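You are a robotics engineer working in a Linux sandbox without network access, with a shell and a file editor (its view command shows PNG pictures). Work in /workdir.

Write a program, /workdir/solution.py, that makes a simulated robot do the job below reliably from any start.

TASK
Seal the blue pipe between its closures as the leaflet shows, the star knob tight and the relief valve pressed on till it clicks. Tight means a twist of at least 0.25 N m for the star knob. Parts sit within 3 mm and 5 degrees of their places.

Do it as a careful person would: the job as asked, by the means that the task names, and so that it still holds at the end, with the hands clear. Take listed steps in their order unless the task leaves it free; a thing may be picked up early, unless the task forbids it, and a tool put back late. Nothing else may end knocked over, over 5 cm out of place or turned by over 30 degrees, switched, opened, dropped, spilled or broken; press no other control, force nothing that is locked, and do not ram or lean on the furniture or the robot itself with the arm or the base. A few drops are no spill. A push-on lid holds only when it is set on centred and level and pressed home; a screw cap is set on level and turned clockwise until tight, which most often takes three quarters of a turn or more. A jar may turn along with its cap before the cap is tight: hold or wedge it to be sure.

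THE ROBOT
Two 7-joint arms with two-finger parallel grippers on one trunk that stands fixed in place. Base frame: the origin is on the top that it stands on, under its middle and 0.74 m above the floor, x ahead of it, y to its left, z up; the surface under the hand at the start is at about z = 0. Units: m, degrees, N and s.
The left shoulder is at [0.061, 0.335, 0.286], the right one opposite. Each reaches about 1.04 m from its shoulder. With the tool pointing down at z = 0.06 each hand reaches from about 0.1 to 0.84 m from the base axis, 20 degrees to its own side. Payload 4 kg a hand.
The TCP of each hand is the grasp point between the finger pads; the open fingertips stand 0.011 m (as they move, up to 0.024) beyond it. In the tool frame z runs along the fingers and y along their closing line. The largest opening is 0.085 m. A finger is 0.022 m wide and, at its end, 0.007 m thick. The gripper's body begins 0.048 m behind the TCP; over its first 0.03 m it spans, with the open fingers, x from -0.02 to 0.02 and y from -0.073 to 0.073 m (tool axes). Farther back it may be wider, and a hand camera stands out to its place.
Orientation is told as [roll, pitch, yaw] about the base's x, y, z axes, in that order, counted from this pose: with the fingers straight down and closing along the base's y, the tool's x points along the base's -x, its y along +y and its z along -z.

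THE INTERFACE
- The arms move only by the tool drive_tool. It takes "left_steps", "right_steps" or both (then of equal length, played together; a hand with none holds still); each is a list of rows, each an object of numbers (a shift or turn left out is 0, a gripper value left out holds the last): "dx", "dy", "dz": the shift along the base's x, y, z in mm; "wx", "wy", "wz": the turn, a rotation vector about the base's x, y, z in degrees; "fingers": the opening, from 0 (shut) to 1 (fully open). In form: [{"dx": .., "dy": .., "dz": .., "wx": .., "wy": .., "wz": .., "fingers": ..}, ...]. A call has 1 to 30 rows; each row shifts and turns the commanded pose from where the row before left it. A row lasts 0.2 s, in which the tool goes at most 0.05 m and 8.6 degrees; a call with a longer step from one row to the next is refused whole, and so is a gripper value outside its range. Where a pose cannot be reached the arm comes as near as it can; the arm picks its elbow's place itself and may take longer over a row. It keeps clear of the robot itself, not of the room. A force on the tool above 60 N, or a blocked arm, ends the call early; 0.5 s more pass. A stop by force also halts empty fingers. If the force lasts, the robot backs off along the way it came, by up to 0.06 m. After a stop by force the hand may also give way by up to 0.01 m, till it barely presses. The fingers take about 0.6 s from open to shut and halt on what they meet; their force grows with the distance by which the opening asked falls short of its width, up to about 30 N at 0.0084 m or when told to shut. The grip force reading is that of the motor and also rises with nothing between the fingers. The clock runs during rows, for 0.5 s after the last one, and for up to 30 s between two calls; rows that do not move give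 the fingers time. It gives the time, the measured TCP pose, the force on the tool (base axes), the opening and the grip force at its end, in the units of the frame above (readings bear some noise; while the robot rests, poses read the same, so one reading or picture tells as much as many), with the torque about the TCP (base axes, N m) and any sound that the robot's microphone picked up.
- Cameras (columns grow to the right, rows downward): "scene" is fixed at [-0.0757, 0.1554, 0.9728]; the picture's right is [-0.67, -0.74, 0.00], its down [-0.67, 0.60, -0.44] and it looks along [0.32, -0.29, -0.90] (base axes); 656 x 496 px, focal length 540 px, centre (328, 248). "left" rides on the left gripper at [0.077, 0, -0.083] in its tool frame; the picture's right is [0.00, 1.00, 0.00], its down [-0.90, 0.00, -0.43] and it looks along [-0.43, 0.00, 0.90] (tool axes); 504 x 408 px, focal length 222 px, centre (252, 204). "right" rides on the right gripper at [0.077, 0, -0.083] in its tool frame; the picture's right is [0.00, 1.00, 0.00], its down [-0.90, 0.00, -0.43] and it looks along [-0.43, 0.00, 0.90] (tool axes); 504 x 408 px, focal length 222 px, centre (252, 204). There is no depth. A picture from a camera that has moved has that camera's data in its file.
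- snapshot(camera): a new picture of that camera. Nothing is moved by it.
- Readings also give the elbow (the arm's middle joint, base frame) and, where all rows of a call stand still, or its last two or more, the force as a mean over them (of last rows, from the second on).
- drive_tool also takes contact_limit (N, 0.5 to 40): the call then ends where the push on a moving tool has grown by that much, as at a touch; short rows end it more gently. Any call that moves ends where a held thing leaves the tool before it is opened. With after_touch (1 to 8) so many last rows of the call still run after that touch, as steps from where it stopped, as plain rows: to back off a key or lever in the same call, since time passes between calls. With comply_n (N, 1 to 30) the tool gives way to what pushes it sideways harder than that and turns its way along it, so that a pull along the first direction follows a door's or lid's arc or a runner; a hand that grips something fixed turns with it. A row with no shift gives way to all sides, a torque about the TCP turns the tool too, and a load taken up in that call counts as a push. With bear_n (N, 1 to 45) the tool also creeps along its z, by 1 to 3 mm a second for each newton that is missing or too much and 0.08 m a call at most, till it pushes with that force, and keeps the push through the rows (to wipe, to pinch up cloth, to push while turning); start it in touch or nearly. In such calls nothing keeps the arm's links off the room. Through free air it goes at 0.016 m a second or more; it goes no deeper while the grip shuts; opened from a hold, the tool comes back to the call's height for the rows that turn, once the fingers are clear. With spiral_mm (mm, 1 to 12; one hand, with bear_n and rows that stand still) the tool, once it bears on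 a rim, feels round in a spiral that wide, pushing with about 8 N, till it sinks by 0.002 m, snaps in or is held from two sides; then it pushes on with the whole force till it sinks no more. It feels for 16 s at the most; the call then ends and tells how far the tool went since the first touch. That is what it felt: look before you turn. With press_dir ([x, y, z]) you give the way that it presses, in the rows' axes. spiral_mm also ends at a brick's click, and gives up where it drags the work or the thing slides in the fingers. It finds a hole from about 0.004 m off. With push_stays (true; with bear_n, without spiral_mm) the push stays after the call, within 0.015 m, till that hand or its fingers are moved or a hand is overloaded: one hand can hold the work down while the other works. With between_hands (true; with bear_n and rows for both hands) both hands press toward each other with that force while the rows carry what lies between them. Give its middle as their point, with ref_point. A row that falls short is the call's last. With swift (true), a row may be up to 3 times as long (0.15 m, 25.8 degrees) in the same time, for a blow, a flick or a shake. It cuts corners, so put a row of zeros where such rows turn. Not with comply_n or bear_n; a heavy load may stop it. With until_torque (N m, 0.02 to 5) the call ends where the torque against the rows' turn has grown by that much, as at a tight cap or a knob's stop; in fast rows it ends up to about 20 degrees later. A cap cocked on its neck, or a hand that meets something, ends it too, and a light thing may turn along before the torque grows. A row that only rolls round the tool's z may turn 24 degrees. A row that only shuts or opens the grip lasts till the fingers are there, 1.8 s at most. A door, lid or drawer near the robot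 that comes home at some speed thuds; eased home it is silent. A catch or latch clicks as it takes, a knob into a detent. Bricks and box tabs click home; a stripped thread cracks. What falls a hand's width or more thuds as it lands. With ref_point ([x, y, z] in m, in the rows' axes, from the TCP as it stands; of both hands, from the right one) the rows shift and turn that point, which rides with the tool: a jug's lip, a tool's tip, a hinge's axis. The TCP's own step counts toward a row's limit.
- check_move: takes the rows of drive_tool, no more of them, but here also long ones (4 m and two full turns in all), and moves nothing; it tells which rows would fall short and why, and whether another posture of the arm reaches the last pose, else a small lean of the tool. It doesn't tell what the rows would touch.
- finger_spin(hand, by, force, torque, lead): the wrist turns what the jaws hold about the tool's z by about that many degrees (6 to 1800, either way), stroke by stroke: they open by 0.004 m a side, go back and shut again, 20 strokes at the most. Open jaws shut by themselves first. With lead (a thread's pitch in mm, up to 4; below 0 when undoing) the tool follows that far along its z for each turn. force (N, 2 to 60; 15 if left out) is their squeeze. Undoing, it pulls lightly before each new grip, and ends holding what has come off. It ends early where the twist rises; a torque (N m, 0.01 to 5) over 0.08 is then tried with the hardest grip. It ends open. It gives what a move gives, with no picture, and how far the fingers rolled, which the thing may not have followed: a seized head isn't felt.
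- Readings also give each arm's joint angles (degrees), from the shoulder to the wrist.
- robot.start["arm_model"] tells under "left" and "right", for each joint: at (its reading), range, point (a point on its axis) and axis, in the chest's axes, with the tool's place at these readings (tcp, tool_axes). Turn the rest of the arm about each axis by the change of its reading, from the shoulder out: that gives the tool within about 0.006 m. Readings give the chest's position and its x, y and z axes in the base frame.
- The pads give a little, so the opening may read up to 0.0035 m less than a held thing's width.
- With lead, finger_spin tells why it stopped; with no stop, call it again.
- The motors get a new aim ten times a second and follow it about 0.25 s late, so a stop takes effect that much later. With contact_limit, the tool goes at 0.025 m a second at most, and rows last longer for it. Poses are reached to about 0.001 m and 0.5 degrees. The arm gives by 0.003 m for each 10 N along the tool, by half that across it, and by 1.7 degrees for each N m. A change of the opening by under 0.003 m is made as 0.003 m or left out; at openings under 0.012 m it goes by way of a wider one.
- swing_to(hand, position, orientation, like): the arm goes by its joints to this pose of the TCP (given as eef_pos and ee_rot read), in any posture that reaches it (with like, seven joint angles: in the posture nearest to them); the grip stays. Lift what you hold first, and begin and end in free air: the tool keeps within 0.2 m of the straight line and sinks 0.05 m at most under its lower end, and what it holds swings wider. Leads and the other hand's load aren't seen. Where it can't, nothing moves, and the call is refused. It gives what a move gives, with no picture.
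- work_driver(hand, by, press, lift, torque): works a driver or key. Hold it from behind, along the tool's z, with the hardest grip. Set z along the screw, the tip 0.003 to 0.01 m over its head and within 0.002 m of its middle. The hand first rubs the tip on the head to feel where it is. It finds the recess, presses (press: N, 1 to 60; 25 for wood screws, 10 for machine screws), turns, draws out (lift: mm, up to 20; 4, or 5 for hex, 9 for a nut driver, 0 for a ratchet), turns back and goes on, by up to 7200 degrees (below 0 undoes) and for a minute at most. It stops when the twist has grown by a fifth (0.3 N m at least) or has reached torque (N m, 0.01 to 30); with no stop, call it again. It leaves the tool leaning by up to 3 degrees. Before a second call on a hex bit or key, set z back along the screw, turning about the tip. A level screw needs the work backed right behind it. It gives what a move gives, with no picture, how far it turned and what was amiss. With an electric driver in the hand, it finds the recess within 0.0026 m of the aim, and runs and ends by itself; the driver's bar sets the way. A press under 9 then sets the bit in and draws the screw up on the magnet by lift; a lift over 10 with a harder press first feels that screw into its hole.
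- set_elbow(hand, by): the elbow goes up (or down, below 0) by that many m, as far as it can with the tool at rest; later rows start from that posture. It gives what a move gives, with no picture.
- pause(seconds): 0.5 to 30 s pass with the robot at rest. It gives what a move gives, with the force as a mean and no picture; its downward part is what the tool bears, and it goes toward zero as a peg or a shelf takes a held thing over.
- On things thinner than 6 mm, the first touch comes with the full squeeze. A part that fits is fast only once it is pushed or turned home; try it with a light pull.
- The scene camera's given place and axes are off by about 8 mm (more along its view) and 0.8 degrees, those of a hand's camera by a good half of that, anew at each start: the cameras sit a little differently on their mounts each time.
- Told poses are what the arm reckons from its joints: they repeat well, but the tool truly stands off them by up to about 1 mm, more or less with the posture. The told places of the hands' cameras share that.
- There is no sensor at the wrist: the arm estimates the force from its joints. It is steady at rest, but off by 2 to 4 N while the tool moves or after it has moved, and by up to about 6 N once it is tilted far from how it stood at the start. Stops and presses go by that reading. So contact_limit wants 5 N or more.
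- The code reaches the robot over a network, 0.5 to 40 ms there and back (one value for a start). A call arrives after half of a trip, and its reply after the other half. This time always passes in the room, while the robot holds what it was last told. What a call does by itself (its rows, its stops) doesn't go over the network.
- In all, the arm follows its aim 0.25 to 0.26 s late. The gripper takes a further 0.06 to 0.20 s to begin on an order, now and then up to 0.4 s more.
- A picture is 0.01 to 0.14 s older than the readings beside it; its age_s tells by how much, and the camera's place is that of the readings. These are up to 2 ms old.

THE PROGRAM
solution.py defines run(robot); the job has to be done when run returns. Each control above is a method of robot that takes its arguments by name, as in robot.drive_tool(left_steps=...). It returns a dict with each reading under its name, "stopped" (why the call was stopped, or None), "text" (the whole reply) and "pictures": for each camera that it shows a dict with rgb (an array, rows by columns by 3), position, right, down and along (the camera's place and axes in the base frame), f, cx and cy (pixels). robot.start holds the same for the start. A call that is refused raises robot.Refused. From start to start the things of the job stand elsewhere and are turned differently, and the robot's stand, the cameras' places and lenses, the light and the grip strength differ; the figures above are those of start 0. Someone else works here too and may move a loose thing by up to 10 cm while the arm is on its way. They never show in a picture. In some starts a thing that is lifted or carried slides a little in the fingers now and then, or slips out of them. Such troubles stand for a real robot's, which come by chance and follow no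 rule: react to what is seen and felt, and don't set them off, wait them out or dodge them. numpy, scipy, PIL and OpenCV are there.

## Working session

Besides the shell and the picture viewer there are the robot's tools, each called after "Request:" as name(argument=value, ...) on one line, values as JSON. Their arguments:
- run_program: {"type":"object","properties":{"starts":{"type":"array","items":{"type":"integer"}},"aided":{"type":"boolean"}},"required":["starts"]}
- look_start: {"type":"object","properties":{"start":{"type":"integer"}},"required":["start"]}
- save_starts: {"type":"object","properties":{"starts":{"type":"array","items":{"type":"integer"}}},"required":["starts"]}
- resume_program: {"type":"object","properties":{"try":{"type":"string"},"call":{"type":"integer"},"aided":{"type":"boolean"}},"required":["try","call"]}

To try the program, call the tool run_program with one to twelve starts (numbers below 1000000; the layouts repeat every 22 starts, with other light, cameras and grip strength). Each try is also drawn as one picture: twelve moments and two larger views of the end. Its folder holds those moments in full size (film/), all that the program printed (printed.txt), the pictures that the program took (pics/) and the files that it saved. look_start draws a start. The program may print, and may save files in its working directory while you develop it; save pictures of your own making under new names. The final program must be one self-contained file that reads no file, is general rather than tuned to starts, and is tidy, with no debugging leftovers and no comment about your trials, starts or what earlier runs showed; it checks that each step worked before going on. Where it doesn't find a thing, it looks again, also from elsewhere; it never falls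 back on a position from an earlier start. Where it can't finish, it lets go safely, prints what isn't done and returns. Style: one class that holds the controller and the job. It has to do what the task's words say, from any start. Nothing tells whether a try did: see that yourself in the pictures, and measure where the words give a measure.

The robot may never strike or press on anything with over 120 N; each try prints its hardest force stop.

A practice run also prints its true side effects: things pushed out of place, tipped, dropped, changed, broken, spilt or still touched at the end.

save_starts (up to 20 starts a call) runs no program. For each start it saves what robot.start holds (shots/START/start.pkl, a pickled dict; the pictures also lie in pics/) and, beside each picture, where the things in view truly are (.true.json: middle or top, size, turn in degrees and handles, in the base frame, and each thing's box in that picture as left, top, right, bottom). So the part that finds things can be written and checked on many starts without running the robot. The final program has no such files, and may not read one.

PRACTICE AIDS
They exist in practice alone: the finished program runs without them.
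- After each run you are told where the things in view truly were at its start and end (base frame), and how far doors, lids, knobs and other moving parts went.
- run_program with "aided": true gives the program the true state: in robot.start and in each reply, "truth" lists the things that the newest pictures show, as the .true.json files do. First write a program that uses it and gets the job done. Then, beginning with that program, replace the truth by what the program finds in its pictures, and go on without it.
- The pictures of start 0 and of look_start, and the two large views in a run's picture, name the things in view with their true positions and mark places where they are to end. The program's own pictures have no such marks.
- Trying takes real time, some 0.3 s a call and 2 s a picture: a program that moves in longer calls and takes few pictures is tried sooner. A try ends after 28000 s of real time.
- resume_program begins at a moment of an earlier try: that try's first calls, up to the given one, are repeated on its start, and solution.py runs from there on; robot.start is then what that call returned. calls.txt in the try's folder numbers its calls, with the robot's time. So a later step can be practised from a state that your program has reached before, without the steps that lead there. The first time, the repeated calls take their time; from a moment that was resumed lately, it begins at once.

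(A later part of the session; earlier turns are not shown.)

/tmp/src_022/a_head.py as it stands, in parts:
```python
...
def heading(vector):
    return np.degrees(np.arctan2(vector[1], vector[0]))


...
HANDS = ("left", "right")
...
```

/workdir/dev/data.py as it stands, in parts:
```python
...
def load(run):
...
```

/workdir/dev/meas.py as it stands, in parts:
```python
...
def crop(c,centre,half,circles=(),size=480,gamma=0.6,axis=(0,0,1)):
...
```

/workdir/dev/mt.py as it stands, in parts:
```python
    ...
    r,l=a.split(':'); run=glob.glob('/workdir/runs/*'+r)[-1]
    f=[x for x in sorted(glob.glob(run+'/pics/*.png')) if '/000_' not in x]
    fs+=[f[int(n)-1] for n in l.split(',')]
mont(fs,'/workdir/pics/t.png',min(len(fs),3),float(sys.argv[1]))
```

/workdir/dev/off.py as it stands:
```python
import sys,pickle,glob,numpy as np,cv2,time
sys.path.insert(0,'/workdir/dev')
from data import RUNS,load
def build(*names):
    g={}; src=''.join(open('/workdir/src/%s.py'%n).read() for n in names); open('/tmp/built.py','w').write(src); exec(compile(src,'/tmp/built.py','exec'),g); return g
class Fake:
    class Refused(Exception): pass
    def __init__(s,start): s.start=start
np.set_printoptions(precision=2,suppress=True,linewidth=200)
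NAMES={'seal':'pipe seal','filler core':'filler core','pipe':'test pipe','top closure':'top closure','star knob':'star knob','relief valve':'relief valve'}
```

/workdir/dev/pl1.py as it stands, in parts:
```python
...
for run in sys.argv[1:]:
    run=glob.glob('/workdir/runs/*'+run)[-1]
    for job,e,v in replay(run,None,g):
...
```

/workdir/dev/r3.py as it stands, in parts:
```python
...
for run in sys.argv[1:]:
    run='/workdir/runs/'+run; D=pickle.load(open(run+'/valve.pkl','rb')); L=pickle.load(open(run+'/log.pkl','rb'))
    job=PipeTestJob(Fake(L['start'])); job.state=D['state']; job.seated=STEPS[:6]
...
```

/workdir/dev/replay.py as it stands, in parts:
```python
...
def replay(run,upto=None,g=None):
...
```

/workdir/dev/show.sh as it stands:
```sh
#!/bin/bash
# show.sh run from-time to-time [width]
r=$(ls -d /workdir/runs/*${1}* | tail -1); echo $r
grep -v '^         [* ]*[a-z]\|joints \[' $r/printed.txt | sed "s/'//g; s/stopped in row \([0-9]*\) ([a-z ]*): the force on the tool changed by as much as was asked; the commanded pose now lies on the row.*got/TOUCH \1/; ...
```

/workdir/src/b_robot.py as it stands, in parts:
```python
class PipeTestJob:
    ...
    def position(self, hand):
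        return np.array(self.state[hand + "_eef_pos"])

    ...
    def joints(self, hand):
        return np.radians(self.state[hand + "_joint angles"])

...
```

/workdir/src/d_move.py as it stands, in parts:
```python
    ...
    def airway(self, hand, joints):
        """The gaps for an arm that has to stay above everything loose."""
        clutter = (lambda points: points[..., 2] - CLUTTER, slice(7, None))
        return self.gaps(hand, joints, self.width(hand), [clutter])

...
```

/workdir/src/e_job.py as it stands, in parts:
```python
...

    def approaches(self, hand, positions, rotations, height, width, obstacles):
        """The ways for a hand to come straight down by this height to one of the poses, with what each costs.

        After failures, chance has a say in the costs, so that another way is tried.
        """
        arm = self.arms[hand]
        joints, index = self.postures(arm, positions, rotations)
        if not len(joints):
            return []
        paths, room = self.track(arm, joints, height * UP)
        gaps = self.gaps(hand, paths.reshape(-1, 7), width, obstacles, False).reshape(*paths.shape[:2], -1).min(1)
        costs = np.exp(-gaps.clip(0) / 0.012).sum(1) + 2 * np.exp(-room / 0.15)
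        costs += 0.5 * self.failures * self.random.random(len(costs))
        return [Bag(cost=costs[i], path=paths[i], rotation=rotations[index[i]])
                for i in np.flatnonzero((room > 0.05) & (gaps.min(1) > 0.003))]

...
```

```bash
cd /workdir/dev; cat > crop.py <<'EOF'
import sys,glob,pickle,cv2,numpy as np
# crop.py run name:look,look ...   crops around the true place of a thing
run=glob.glob('/workdir/runs/*'+sys.argv[1])[-1]
L=pickle.load(open(run+'/log.pkl','rb'))['log']
f=[x for x in sorted(glob.glob(run+'/pics/*.png')) if '/000_' not in x]
rows=[]
for a in sys.argv[2:]:
    name,l=a.split(':'); row=[]
    for n in map(int,l.split(',')):
        e=[x for x in L if x['n']==n][-1]; im=cv2.imread(f[n-1]); p=e['pic']
        T=[x for x in e['truth'] or [] if name in x['name']]
        if not T: row.append(np.zeros((240,240,3),np.uint8)); continue
        d=np.array(T[0]['centre'])-p['position']; z=d@p['along']; u=d@p['right']/z*p['f']+p['cx']; v=d@p['down']/z*p['f']+p['cy']; r=0.045/z*p['f']
        M=np.array([[120/r,0,120-u*120/r],[0,120/r,120-v*120/r]]); c=cv2.warpAffine(im,M,(240,240),flags=cv2.INTER_CUBIC)
        c=(255*(c/255.)**0.6).astype(np.uint8); cv2.putText(c,'%d T%s'%(n,T[0].get('tilt')),(3,14),0,.5,(0,0,255)); row.append(c)
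    rows.append(np.hstack(row+[np.zeros((240,240,3),np.uint8)]*(6-len(row))))
cv2.imwrite('/workdir/pics/t.png',np.vstack(rows))
EOF
grep -n "STEP\|LOOK" ../runs/025_start10/printed.txt | grep -A8 "STEP top\|STEP star" | cut -c1-60 | head -30
```

```text
437:STEP top closure 546.7
442:   LOOK 73 left 0.3s plate q0.68 s0.81 u2.5 [ 274.8 -294
445:   LOOK 74 left 0.3s plate q0.71 s0.68 u2.7 [ 275.4 -294
449:   LOOK 75 left 0.2s plate q0.75 s0.49 u3.9 [ 274.7 -294
452:   LOOK 76 left 0.2s noplate [(0.66, 0.03)]
457:   LOOK 77 left 0.2s plate q0.66 s0.78 u2.6 [ 274.5 -294
459:   LOOK 78 left 0.2s plate q0.83 s0.78 u2.0 [ 274.4 -294
463:   LOOK 79 left 0.2s plate q0.82 s0.72 u2.0 [ 274.1 -294
467:   LOOK 80 left 0.3s plate q0.79 s0.70 u1.9 [ 274.4 -294
--
475:STEP star knob 578.6
477:   LOOK 82 left 0.2s noplate [(0.0, 0.0)]
485:   LOOK 83 right 0.2s plate q0.79 s0.47 u7.4 [ 276.1 -29
488:   LOOK 84 right 0.2s plate q0.74 s0.23 u16.8 [ 275.  -2
492:   LOOK 85 right 0.3s noplate [(0.0, 0.0)]
495:   LOOK 86 right 0.2s noplate [(0.0, 0.0)]
503:   LOOK 87 right 0.2s plate q0.77 s0.26 u13.5 [ 276.1 -2
505:   LOOK 88 right 0.2s plate q0.83 s0.81 u2.0 [ 274.4 -29
509:   LOOK 89 right 0.2s plate q0.81 s0.75 u1.9 [ 274.4 -29
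--
560:STEP star knob 640.6
562:   LOOK 98 right 0.2s plate q0.80 s0.81 u1.9 [ 274.5 -29
567:   LOOK 99 right 0.2s plate q0.79 s0.81 u1.8 [ 274.4 -29
572:   LOOK 100 right 0.1s plate q0.78 s0.86 u1.6 [ 274.7 -2
577:   LOOK 101 scene 1.3s plate q0.58 s0.94 u63.5 [ 273.2 -
579:STEP star knob 653.3
582:   LOOK 102 right 0.1s plate q0.85 s0.38 u7.9 [ 275.7 -2
584:   LOOK 103 scene 1.3s plate q0.55 s0.94 u63.4 [ 273.8 -
588:   LOOK 104 right 0.3s plate q0.75 s0.79 u2.9 [ 274.6 -2
590:   LOOK 105 scene 1.2s plate q0.58 s0.94 u63.4 [ 273.7 -
```

```bash
cd /workdir/dev; python3 crop.py 025_start10 "top closure:9,10,11,12,13" "top closure:73,74,75,76,77" "knob:16,17,18,19,20" "knob:83,84,85,86,87,88"
```

```text
(no output)
```

View /workdir/pics/t.png

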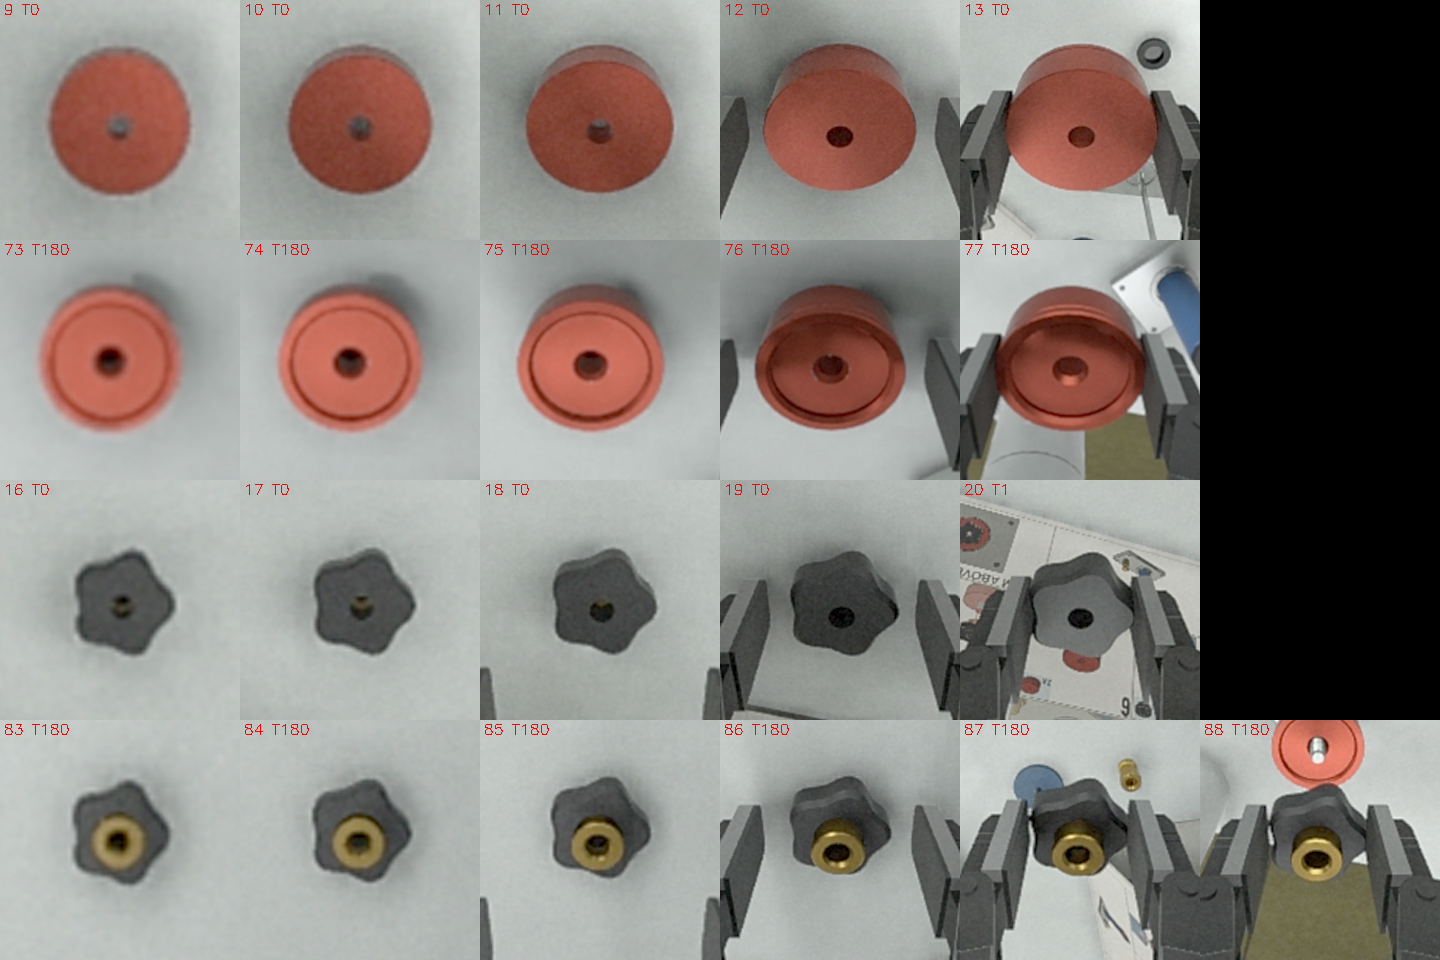

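```bash
cd /workdir; for f in runs/0{1,2}*/printed.txt; do grep -H -B2 "slipped out" $f | grep -v "^--\|joints\|LOOK\|txt-      *[*a-z]" | sed "s/'//g; s/stopped in row.*//; s/printed.txt//; s/runs.//; s/  */ /g" | cut -c1-210; done | tail -60
```

```text
019_start3/- 47.8 l drive 1x{dx: 0.26, dy: -0.39, dz: -1.73, wy: -0.17, wz: 0.08} -> [ 278.7 -344.7 230. ] [-0.3, -37.8, -119.9] F [-1.0, 0.6, -1.0] w 24.0 8.5 
019_start3/:the seal slipped out of the hand
019_start3/- 80.0 l drive 1x{fingers: 0.0} -> [ 181.7 -112.1 132.4] [0.1, 30.0, 30.0] F [0.5, -0.3, 0.3] w 20.8 36.9 
019_start3/:Setback: the filler core slipped out of the hand
019_start3/- 264.5 r drive 1x{fingers: 0.39} -> [ 360.1 -502.7 34.5] [0.0, -15.0, 150.0] F [1.3, 0.2, -1.3] w 33.6 4.7 
019_start3/:Setback: the seal slipped out of the hand
019_start3/- 301.8 r drive 1x{fingers: 0.39} -> [ 360. -505. 33.8] [0.0, -15.0, 150.0] F [-0.3, 0.1, 1.5] w 31.9 4.8 
019_start3/:Setback: the seal slipped out of the hand
020_start3/- 90.1 l swing_to dev38 -> [ 207.9 -159.7 362.9] [0.5, 29.6, 39.3] F [-0.2, -0.4, 1.1] w 0.0 27.5 [heard: thud, stopped (left hand): the held thing left the tool; the commanded pose is now the measur
020_start3/:Setback: the filler core slipped out of the hand
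020_start3/- 293.0 r drive 1x{fingers: 0.0} -> [ 425.4 -391.1 32.6] [0.1, 0.3, 119.9] F [-1.0, -2.2, 0.3] w 35.2 36.7 
020_start3/- 295.0 r drive 13x{dz: 18.82} -> [ 425.1 -391. 183.4] [0.0, 0.4, 119.9] F [2.6, 0.0, -2.0] w 0.0 29.4 [heard: thud, 
020_start3/:Setback: the star knob slipped out of the hand
021_start19/- 556.6 l drive 1x{fingers: 0.0} -> [203.7 151.2 28.6] [-0.2, -15.0, 116.3] F [-2.1, 0.9, 0.2] w 20.9 34.6 
021_start19/- 558.1 l drive 12x{dz: 19.59} -> [203.6 150.9 126.3] [-0.3, -14.7, 116.2] F [-2.7, -0.3, -3.5] w 0.0 28.3 [
021_start19/:Setback: the relief valve slipped out of the hand
021_start19/- 617.2 l drive 1x{fingers: 0.0} -> [350.3 407.7 27.1] [0.2, 44.7, 121.5] F [-2.1, -1.0, -0.7] w 21.5 34.6 
021_start19/- 618.4 l drive 12x{dz: 19.58} -> [350.1 407.1 100.4] [0.2, 44.5, 121.5] F [-1.5, -0.7, -2.6] w 0.0 28.0 [
021_start19/:Setback: the relief valve slipped out of the hand
021_start5/- 32.7 r drive 1x{fingers: 0.29} -> [ 44.4 153.5 34.2] [-0.2, -38.1, -149.5] F [-0.1, -1.4, 0.2] w 25.6 4.3 
021_start5/- 35.5 r drive 13x{dz: 19.01} -> [ 43.8 153. 245.6] [-0.1, -38.0, -149.6] F [-1.1, -0.9, -2.3] w 24.4 0.0 [heard: thud, thud, 
021_start5/:Setback: the seal slipped out of the hand
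```

```bash
cd /workdir/dev; cat replay.py; cat p1.py | head -50; ./show.sh 025_start10 653 830 150 | grep -v "LOOK\|PLAN" | head -60
```

```text
from off import *
def replay(run,upto=None,g=None):
    L=pickle.load(open(run+'/log.pkl','rb')); fs=sorted(glob.glob(run+'/pics/*.png'))
    fs=[run+'/pics/000_%s.png'%c for c in('scene','left','right')]+[f for f in fs if '/000_' not in f]
    assert len(fs)==len(L['log']),(len(fs),len(L['log']))
    job=g['PipeTestJob'](Fake(L['start'])); Bag=g['Bag']
    for e,f in zip(L['log'],fs):
        e['file']=f; e['pic']['rgb']=cv2.imread(f)[...,::-1].copy(); job.state=e['state']; job.seated=g['STEPS'][:e['seated']]
        h=e['held']
        job.held=h and Bag(hand=h['hand'],centre=h['centre'],turn=h['turn'],step=g['STEPS'][e['seated']],kind=g['STEPS'][e['seated']].kind,width=job.width(h['hand']))
        if h: job.loose=[t for t in job.loose if not(t.kind is job.held.kind and np.linalg.norm((t.centre-job.position(h['hand']))[:2])<.04)]
        v=job.look(e['cam'],e['pic'])
        yield job,e,v
        if e['n']==upto: return
from off import *
globals().update(build('a_head','b_robot','c_see','d_move','e_job'))
for run in RUNS[int(sys.argv[1])::2]:
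    L=load(run); job=PipeTestJob(Fake(L['start']))
    for e in L['log']:
        job.state=e['state']; job.look(e['cam'],e['pic'])
    out=[]; t=time.time()
    # meeting feasibility
    for st in (0,4):
      for hand in HANDS:
        step=STEPS[st]; inv=inverted(step); h=hold_for(inv,hand,15*st/4); job.held=Bag(kind=step.kind,step=inv,**vars(h))
        hold=hold_for(step,OTHER[hand],0); facing = hold.turn @ turned(-heading(h.turn[1])) @ h.turn.T
        offset = hold.centre + 0.001 * UP - facing @ h.centre
        try: a,b=job.meeting(offset,facing); tcp,tool=job.forward(job.arms[hand],a[None])[:2]; out.append('z%.2f t%.0f'%(tcp[0,2],angle_between(tool[0,:,2],-UP)))
        except Setback: out.append('NOMEET')
    job.held=None
    out=[' '.join(out)+' %.1fs'%(time.time()-t)]
    for step in STEPS[:7*(len(sys.argv)>2)]:
        plans=[job.plan(step,x,job.place(step),step.slants) for x in job.believed(step.kind) if step.kind.alike or x.turn[2]@step.turn[2]>-.5] if job.plate else []
        r=min(filter(None,plans),key=lambda p:p.cost,default=None)
        out.append('NONE%d'%len(plans) if not r else '%s %.1f %d/%d'%(r.hold.hand[0],r.cost,round(angle_between(r.pick.rotation[:,2],-UP))*np.sign(r.pick.rotation[2,0]),round(angle_between(r.drop.rotation[:,2],-UP))*np.sign(r.drop.rotation[2,0])))
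        if r: job.loose=[x for x in job.loose if x is not r.thing]
        job.seated.append(step)
    print(L['n'],' | '.join(out),'%.1fs'%(time.time()-t),flush=True)
/workdir/runs/025_start10
 653.3 r drive 2x{dz: 18.48} -> [ 258.6 -299.2 255.7] [0.2, -6.9, 165.1] F [-0.6, -2.1, -2.4] w 57.6 0.1 
STEP star knob 653.3
 658.9 r swing_to dev2 -> [ 212.8 -173.9 301.3] [-2.9, 0.8, -99.3] F [-0.2, -0.8, -0.9] w 57.6 0.1 
 662.9 r swing_to dev4 -> [ 84.4 -93.7 326.3] [0.1, 0.0, -3.2] F [0.2, 0.4, -1.7] w 57.6 0.1 
 669.1 r swing_to dev1 -> [ 289.5 -189.4 343.2] [7.2, 3.8, -113.1] F [-0.5, -0.1, -1.6] w 57.6 0.0 
 673.6 r swing_to dev1 -> [ 369.3 -419.1 344.9] [0.0, 15.0, 136.3] F [-1.3, -2.1, -0.5] w 57.6 0.1 
 679.1 r swing_to dev3 -> [ 182.9 -512.6 323.9] [6.7, 10.8, 40.2] F [0.1, -0.9, -1.1] w 57.6 0.0 
 682.9 r swing_to dev6 -> [ 33.9 -452.9 340.5] [0.0, 30.1, -57.4] F [-0.1, -0.4, -1.9] w 57.6 0.0 
Setback: there is no free way for the left arm
STEP star knob 682.9
 691.8 l swing_to dev1 -> [ 319.8 -118.2 581.4] [27.5, -8.5, -132.8] F [0.6, 2.1, 0.1] w 64.0 0.1 
 695.1 l swing_to dev1 -> [ 315.7 -101.1 325.6] [0.1, 0.3, 177.8] F [0.9, 2.2, 0.4] w 64.0 0.1 
 701.1 r swing_to dev3 -> [ 87.4 -508. 306.2] [14.4, 4.1, 21.1] F [-0.2, -0.4, -1.0] w 57.6 0.0 
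 705.5 r swing_to dev2 -> [ 151.2 -561.4 292.5] [0.0, -0.3, 96.6] F [0.1, -0.4, -1.4] w 57.6 0.0 
 708.0 r swing_to dev1 -> [ -37.9 -475.2 326.2] [0.0, 0.1, 40.5] F [-0.2, -2.1, -2.9] w 57.6 0.2 
 711.9 r swing_to dev4 -> [ 142.5 -632.7 369.5] [0.1, 0.0, 65.1] F [-1.1, -0.9, -2.0] w 57.6 0.0 
 715.2 l swing_to dev1 -> [ 346.1 -294.4 311.3] [-0.1, 44.7, 135.9] F [1.0, 1.9, 0.4] w 64.0 0.1 
 719.9 l swing_to dev5 -> [ 47.9 -9.5 325.7] [0.1, 0.2, 146.8] F [0.2, 1.0, 1.3] w 64.0 0.1 
 724.2 l swing_to dev1 -> [527.3 -47. 344. ] [-0.2, 14.9, 177.8] F [0.9, -0.1, 1.8] w 64.0 0.1 
 728.0 l swing_to dev2 -> [448. -1.2 330.8] [-2.6, 9.3, -148.5] F [-0.4, 1.4, 2.9] w 64.0 0.1 
 733.2 l swing_to dev0 -> [278.3 143.3 339.4] [0.2, 29.9, -60.1] F [0.5, 0.5, 1.1] w 64.0 0.1 
 740.6 l swing_to dev0 -> [ 20.5 147.5 270.6] [-41.4, -23.7, -163.4] F [0.6, -1.5, 0.8] w 64.0 0.0 
 745.6 l swing_to dev1 -> [-135.7 324.5 287.3] [53.3, -49.9, 62.5] F [-0.9, 0.6, -1.3] w 64.0 0.0 
 746.8 l swing_to dev1 -> [-120.4 386.2 297.4] [57.4, -43.6, 39.6] F [-0.8, 0.6, 0.7] w 64.0 0.0 
 750.4 l swing_to dev2 -> [-80.6 429. 280.8] [55.5, 16.4, -32.7] F [-2.0, 1.5, 2.6] w 64.0 0.1 
 754.1 l swing_to dev1 -> [-64.5 469.9 276.2] [0.2, 44.9, -143.6] F [-0.3, 2.4, 0.9] w 64.0 0.1 
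 757.6 r swing_to dev2 -> [ 152.3 -577.6 355.1] [-3.4, -6.6, 117.9] F [-1.1, -1.4, -0.3] w 57.6 0.1 
 760.9 r swing_to dev4 -> [ 158.3 -521.6 344.9] [-14.8, -2.6, 170.5] F [0.1, -0.6, -1.8] w 57.6 0.0 
 764.1 r swing_to dev7 -> [ 159.8 -466.1 340. ] [-17.5, 14.2, -139.5] F [-0.6, -0.3, -0.9] w 57.6 0.1 
 767.3 r swing_to dev5 -> [ 156.2 -412.2 340.4] [-0.3, 30.2, -84.5] F [-0.3, 0.0, -1.4] w 57.6 0.0 
 770.1 l swing_to dev0 -> [-66.9 466.7 277. ] [4.5, 44.4, -138.1] F [0.7, 2.1, 1.8] w 64.0 0.0 
 774.2 l swing_to dev1 -> [-113.4 387. 266.6] [33.4, 6.3, -73.2] F [-1.7, 4.3, 0.9] w 64.0 0.1 
 778.1 l swing_to dev1 -> [-155.5 296. 270.7] [7.0, -24.9, -8.7] F [0.1, 1.7, -0.1] w 64.0 0.0 
 782.1 l swing_to dev2 -> [-183.8 195.7 294.6] [-23.6, -2.2, 63.8] F [-0.5, 3.2, -0.8] w 64.0 0.0 
 786.1 l swing_to dev4 -> [-192.9 95.6 339.4] [-0.2, 29.9, 136.8] F [-1.8, 0.2, 1.5] w 64.0 0.1 
 791.9 r swing_to dev3 -> [ 209.1 -548.5 306.6] [0.2, 13.1, -157.4] F [-0.8, -0.8, -2.9] w 57.6 0.1 
 795.8 r swing_to dev0 -> [ 211.3 -700.3 340. ] [0.0, 29.9, 127.7] F [-0.7, -1.9, -1.2] w 57.6 0.1 
 801.5 r swing_to dev1 -> [ -71.1 -605. 308.6] [-0.6, 13.7, 41.9] F [-0.3, -0.9, -3.1] w 57.6 0.0 
 805.5 r swing_to dev1 -> [-209.3 -348.1 340.2] [0.2, 30.0, -49.9] F [-1.0, -2.1, -0.7] w 57.6 0.0 
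 812.8 l swing_to dev2 -> [-209.8 336.6 285. ] [-0.1, -14.8, 34.4] F [-0.6, 2.2, 0.4] w 64.0 0.0 
 816.4 r swing_to dev9 -> [-163.8 -577.6 305.3] [7.3, 29.7, 13.5] F [-0.5, -0.6, -0.3] w 57.6 0.1 
 818.3 r swing_to dev5 -> [ 61.2 -721.7 265.3] [7.5, 26.2, 73.6] F [-0.3, -0.8, -0.7] w 57.6 0.0 
 820.2 r swing_to dev4 -> [ 357.1 -663.5 256.4] [1.9, 29.3, 129.5] F [-1.2, -0.5, -1.3] w 57.6 0.0 
 822.7 r swing_to dev2 -> [ 551.6 -409.8 312.6] [-0.1, 44.8, -177.0] F [-0.4, 0.8, -2.1] w 57.6 0.2 
Setback: no hand can take the star knob
STEP star knob 822.7
```

```bash
cd /workdir/dev; cat > r4.py <<'EOF'
from replay import *
g=build('a_head','b_robot','c_see','d_move','e_job'); globals().update(g)
run='/workdir/runs/025_start10'
for job,e,v in replay(run,173,g):
    if e['n'] in (105,170): 
        import copy
        print('n',e['n'],[np.degrees(job.joints(h)) for h in HANDS],[job.position(h)*1000 for h in HANDS])
        print('wall',job.wall.centre*1000,heading(job.wall.turn[:,1]),[(t.kind.name,t.centre*1000,(t.centre-job.wall.centre)@job.wall.turn[:,1]) for t in job.loose])
        for h in HANDS: print(h,1000*job.airway(h,job.joints(h)[None]))
        pickle.dump(({k:v for k,v in vars(job).items() if k in('state',)},job.leaflet.centre,job.leaflet.turn,job.leaflet.error,job.wall.centre,job.wall.turn),open('/tmp/st%d.pkl'%e['n'],'wb'))
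EOF
time python3 r4.py
```

```text
n 105 [array([  61.6,    0.1,    1.3,   24.7,    0.4,   97.6, -160.6]), array([ -8.8,  -7.4,  -0.8, 108.3,   9.3,  67.2, -38.4])] [array([256.1, -12.5, 825.6]), array([ 369.3, -419.1,  344.9])]
wall [705.97 -65.13   0.  ] 45.04972450386791 [('peg', array([282.08, -90.25,   4.  ]), np.float64(-0.3172500725968491)), ('relief valve', array([342.07,  -2.41,  20.  ]), np.float64(-0.2127040064061646))]
left [[441.61 446.93  50.38 347.88 321.47 263.58 161.56 398.84 558.58 168.5  270.53]]
right [[118.4  330.85 410.79 347.39 322.73 261.18 156.4  673.99 219.81 154.77 270.53]]
n 170 [array([102.2,  13. ,  -2. ,  86.7,  14.2,  73.5, -64. ]), array([ -66.5,   25.6,  -43.9,   82.6,   34.3,  104. , -146. ])] [array([  22. , -116.2,  343.9]), array([ 261.7, -636.5,  340.4])]
wall [705.97 -65.13   0.  ] 45.04972450386791 [('peg', array([280.16, -89.7 ,   4.  ]), np.float64(-0.31821522925458534)), ('relief valve', array([342.68,  -2.59,  20.  ]), np.float64(-0.21239667643077614)), ('star knob', array([-252.64,  724.9 ,   11.5 ]), np.float64(-0.11813096753684091))]
left [[119.24 314.75  69.36 252.86 207.35  31.67  48.39 330.25 131.09 168.5  130.51]]
right [[114.09 438.1  511.85 361.09 337.1  285.25 362.33 838.18 269.06 165.45 130.51]]
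real	1m37.198s
user	1m34.440s
sys	0m1.593s
```

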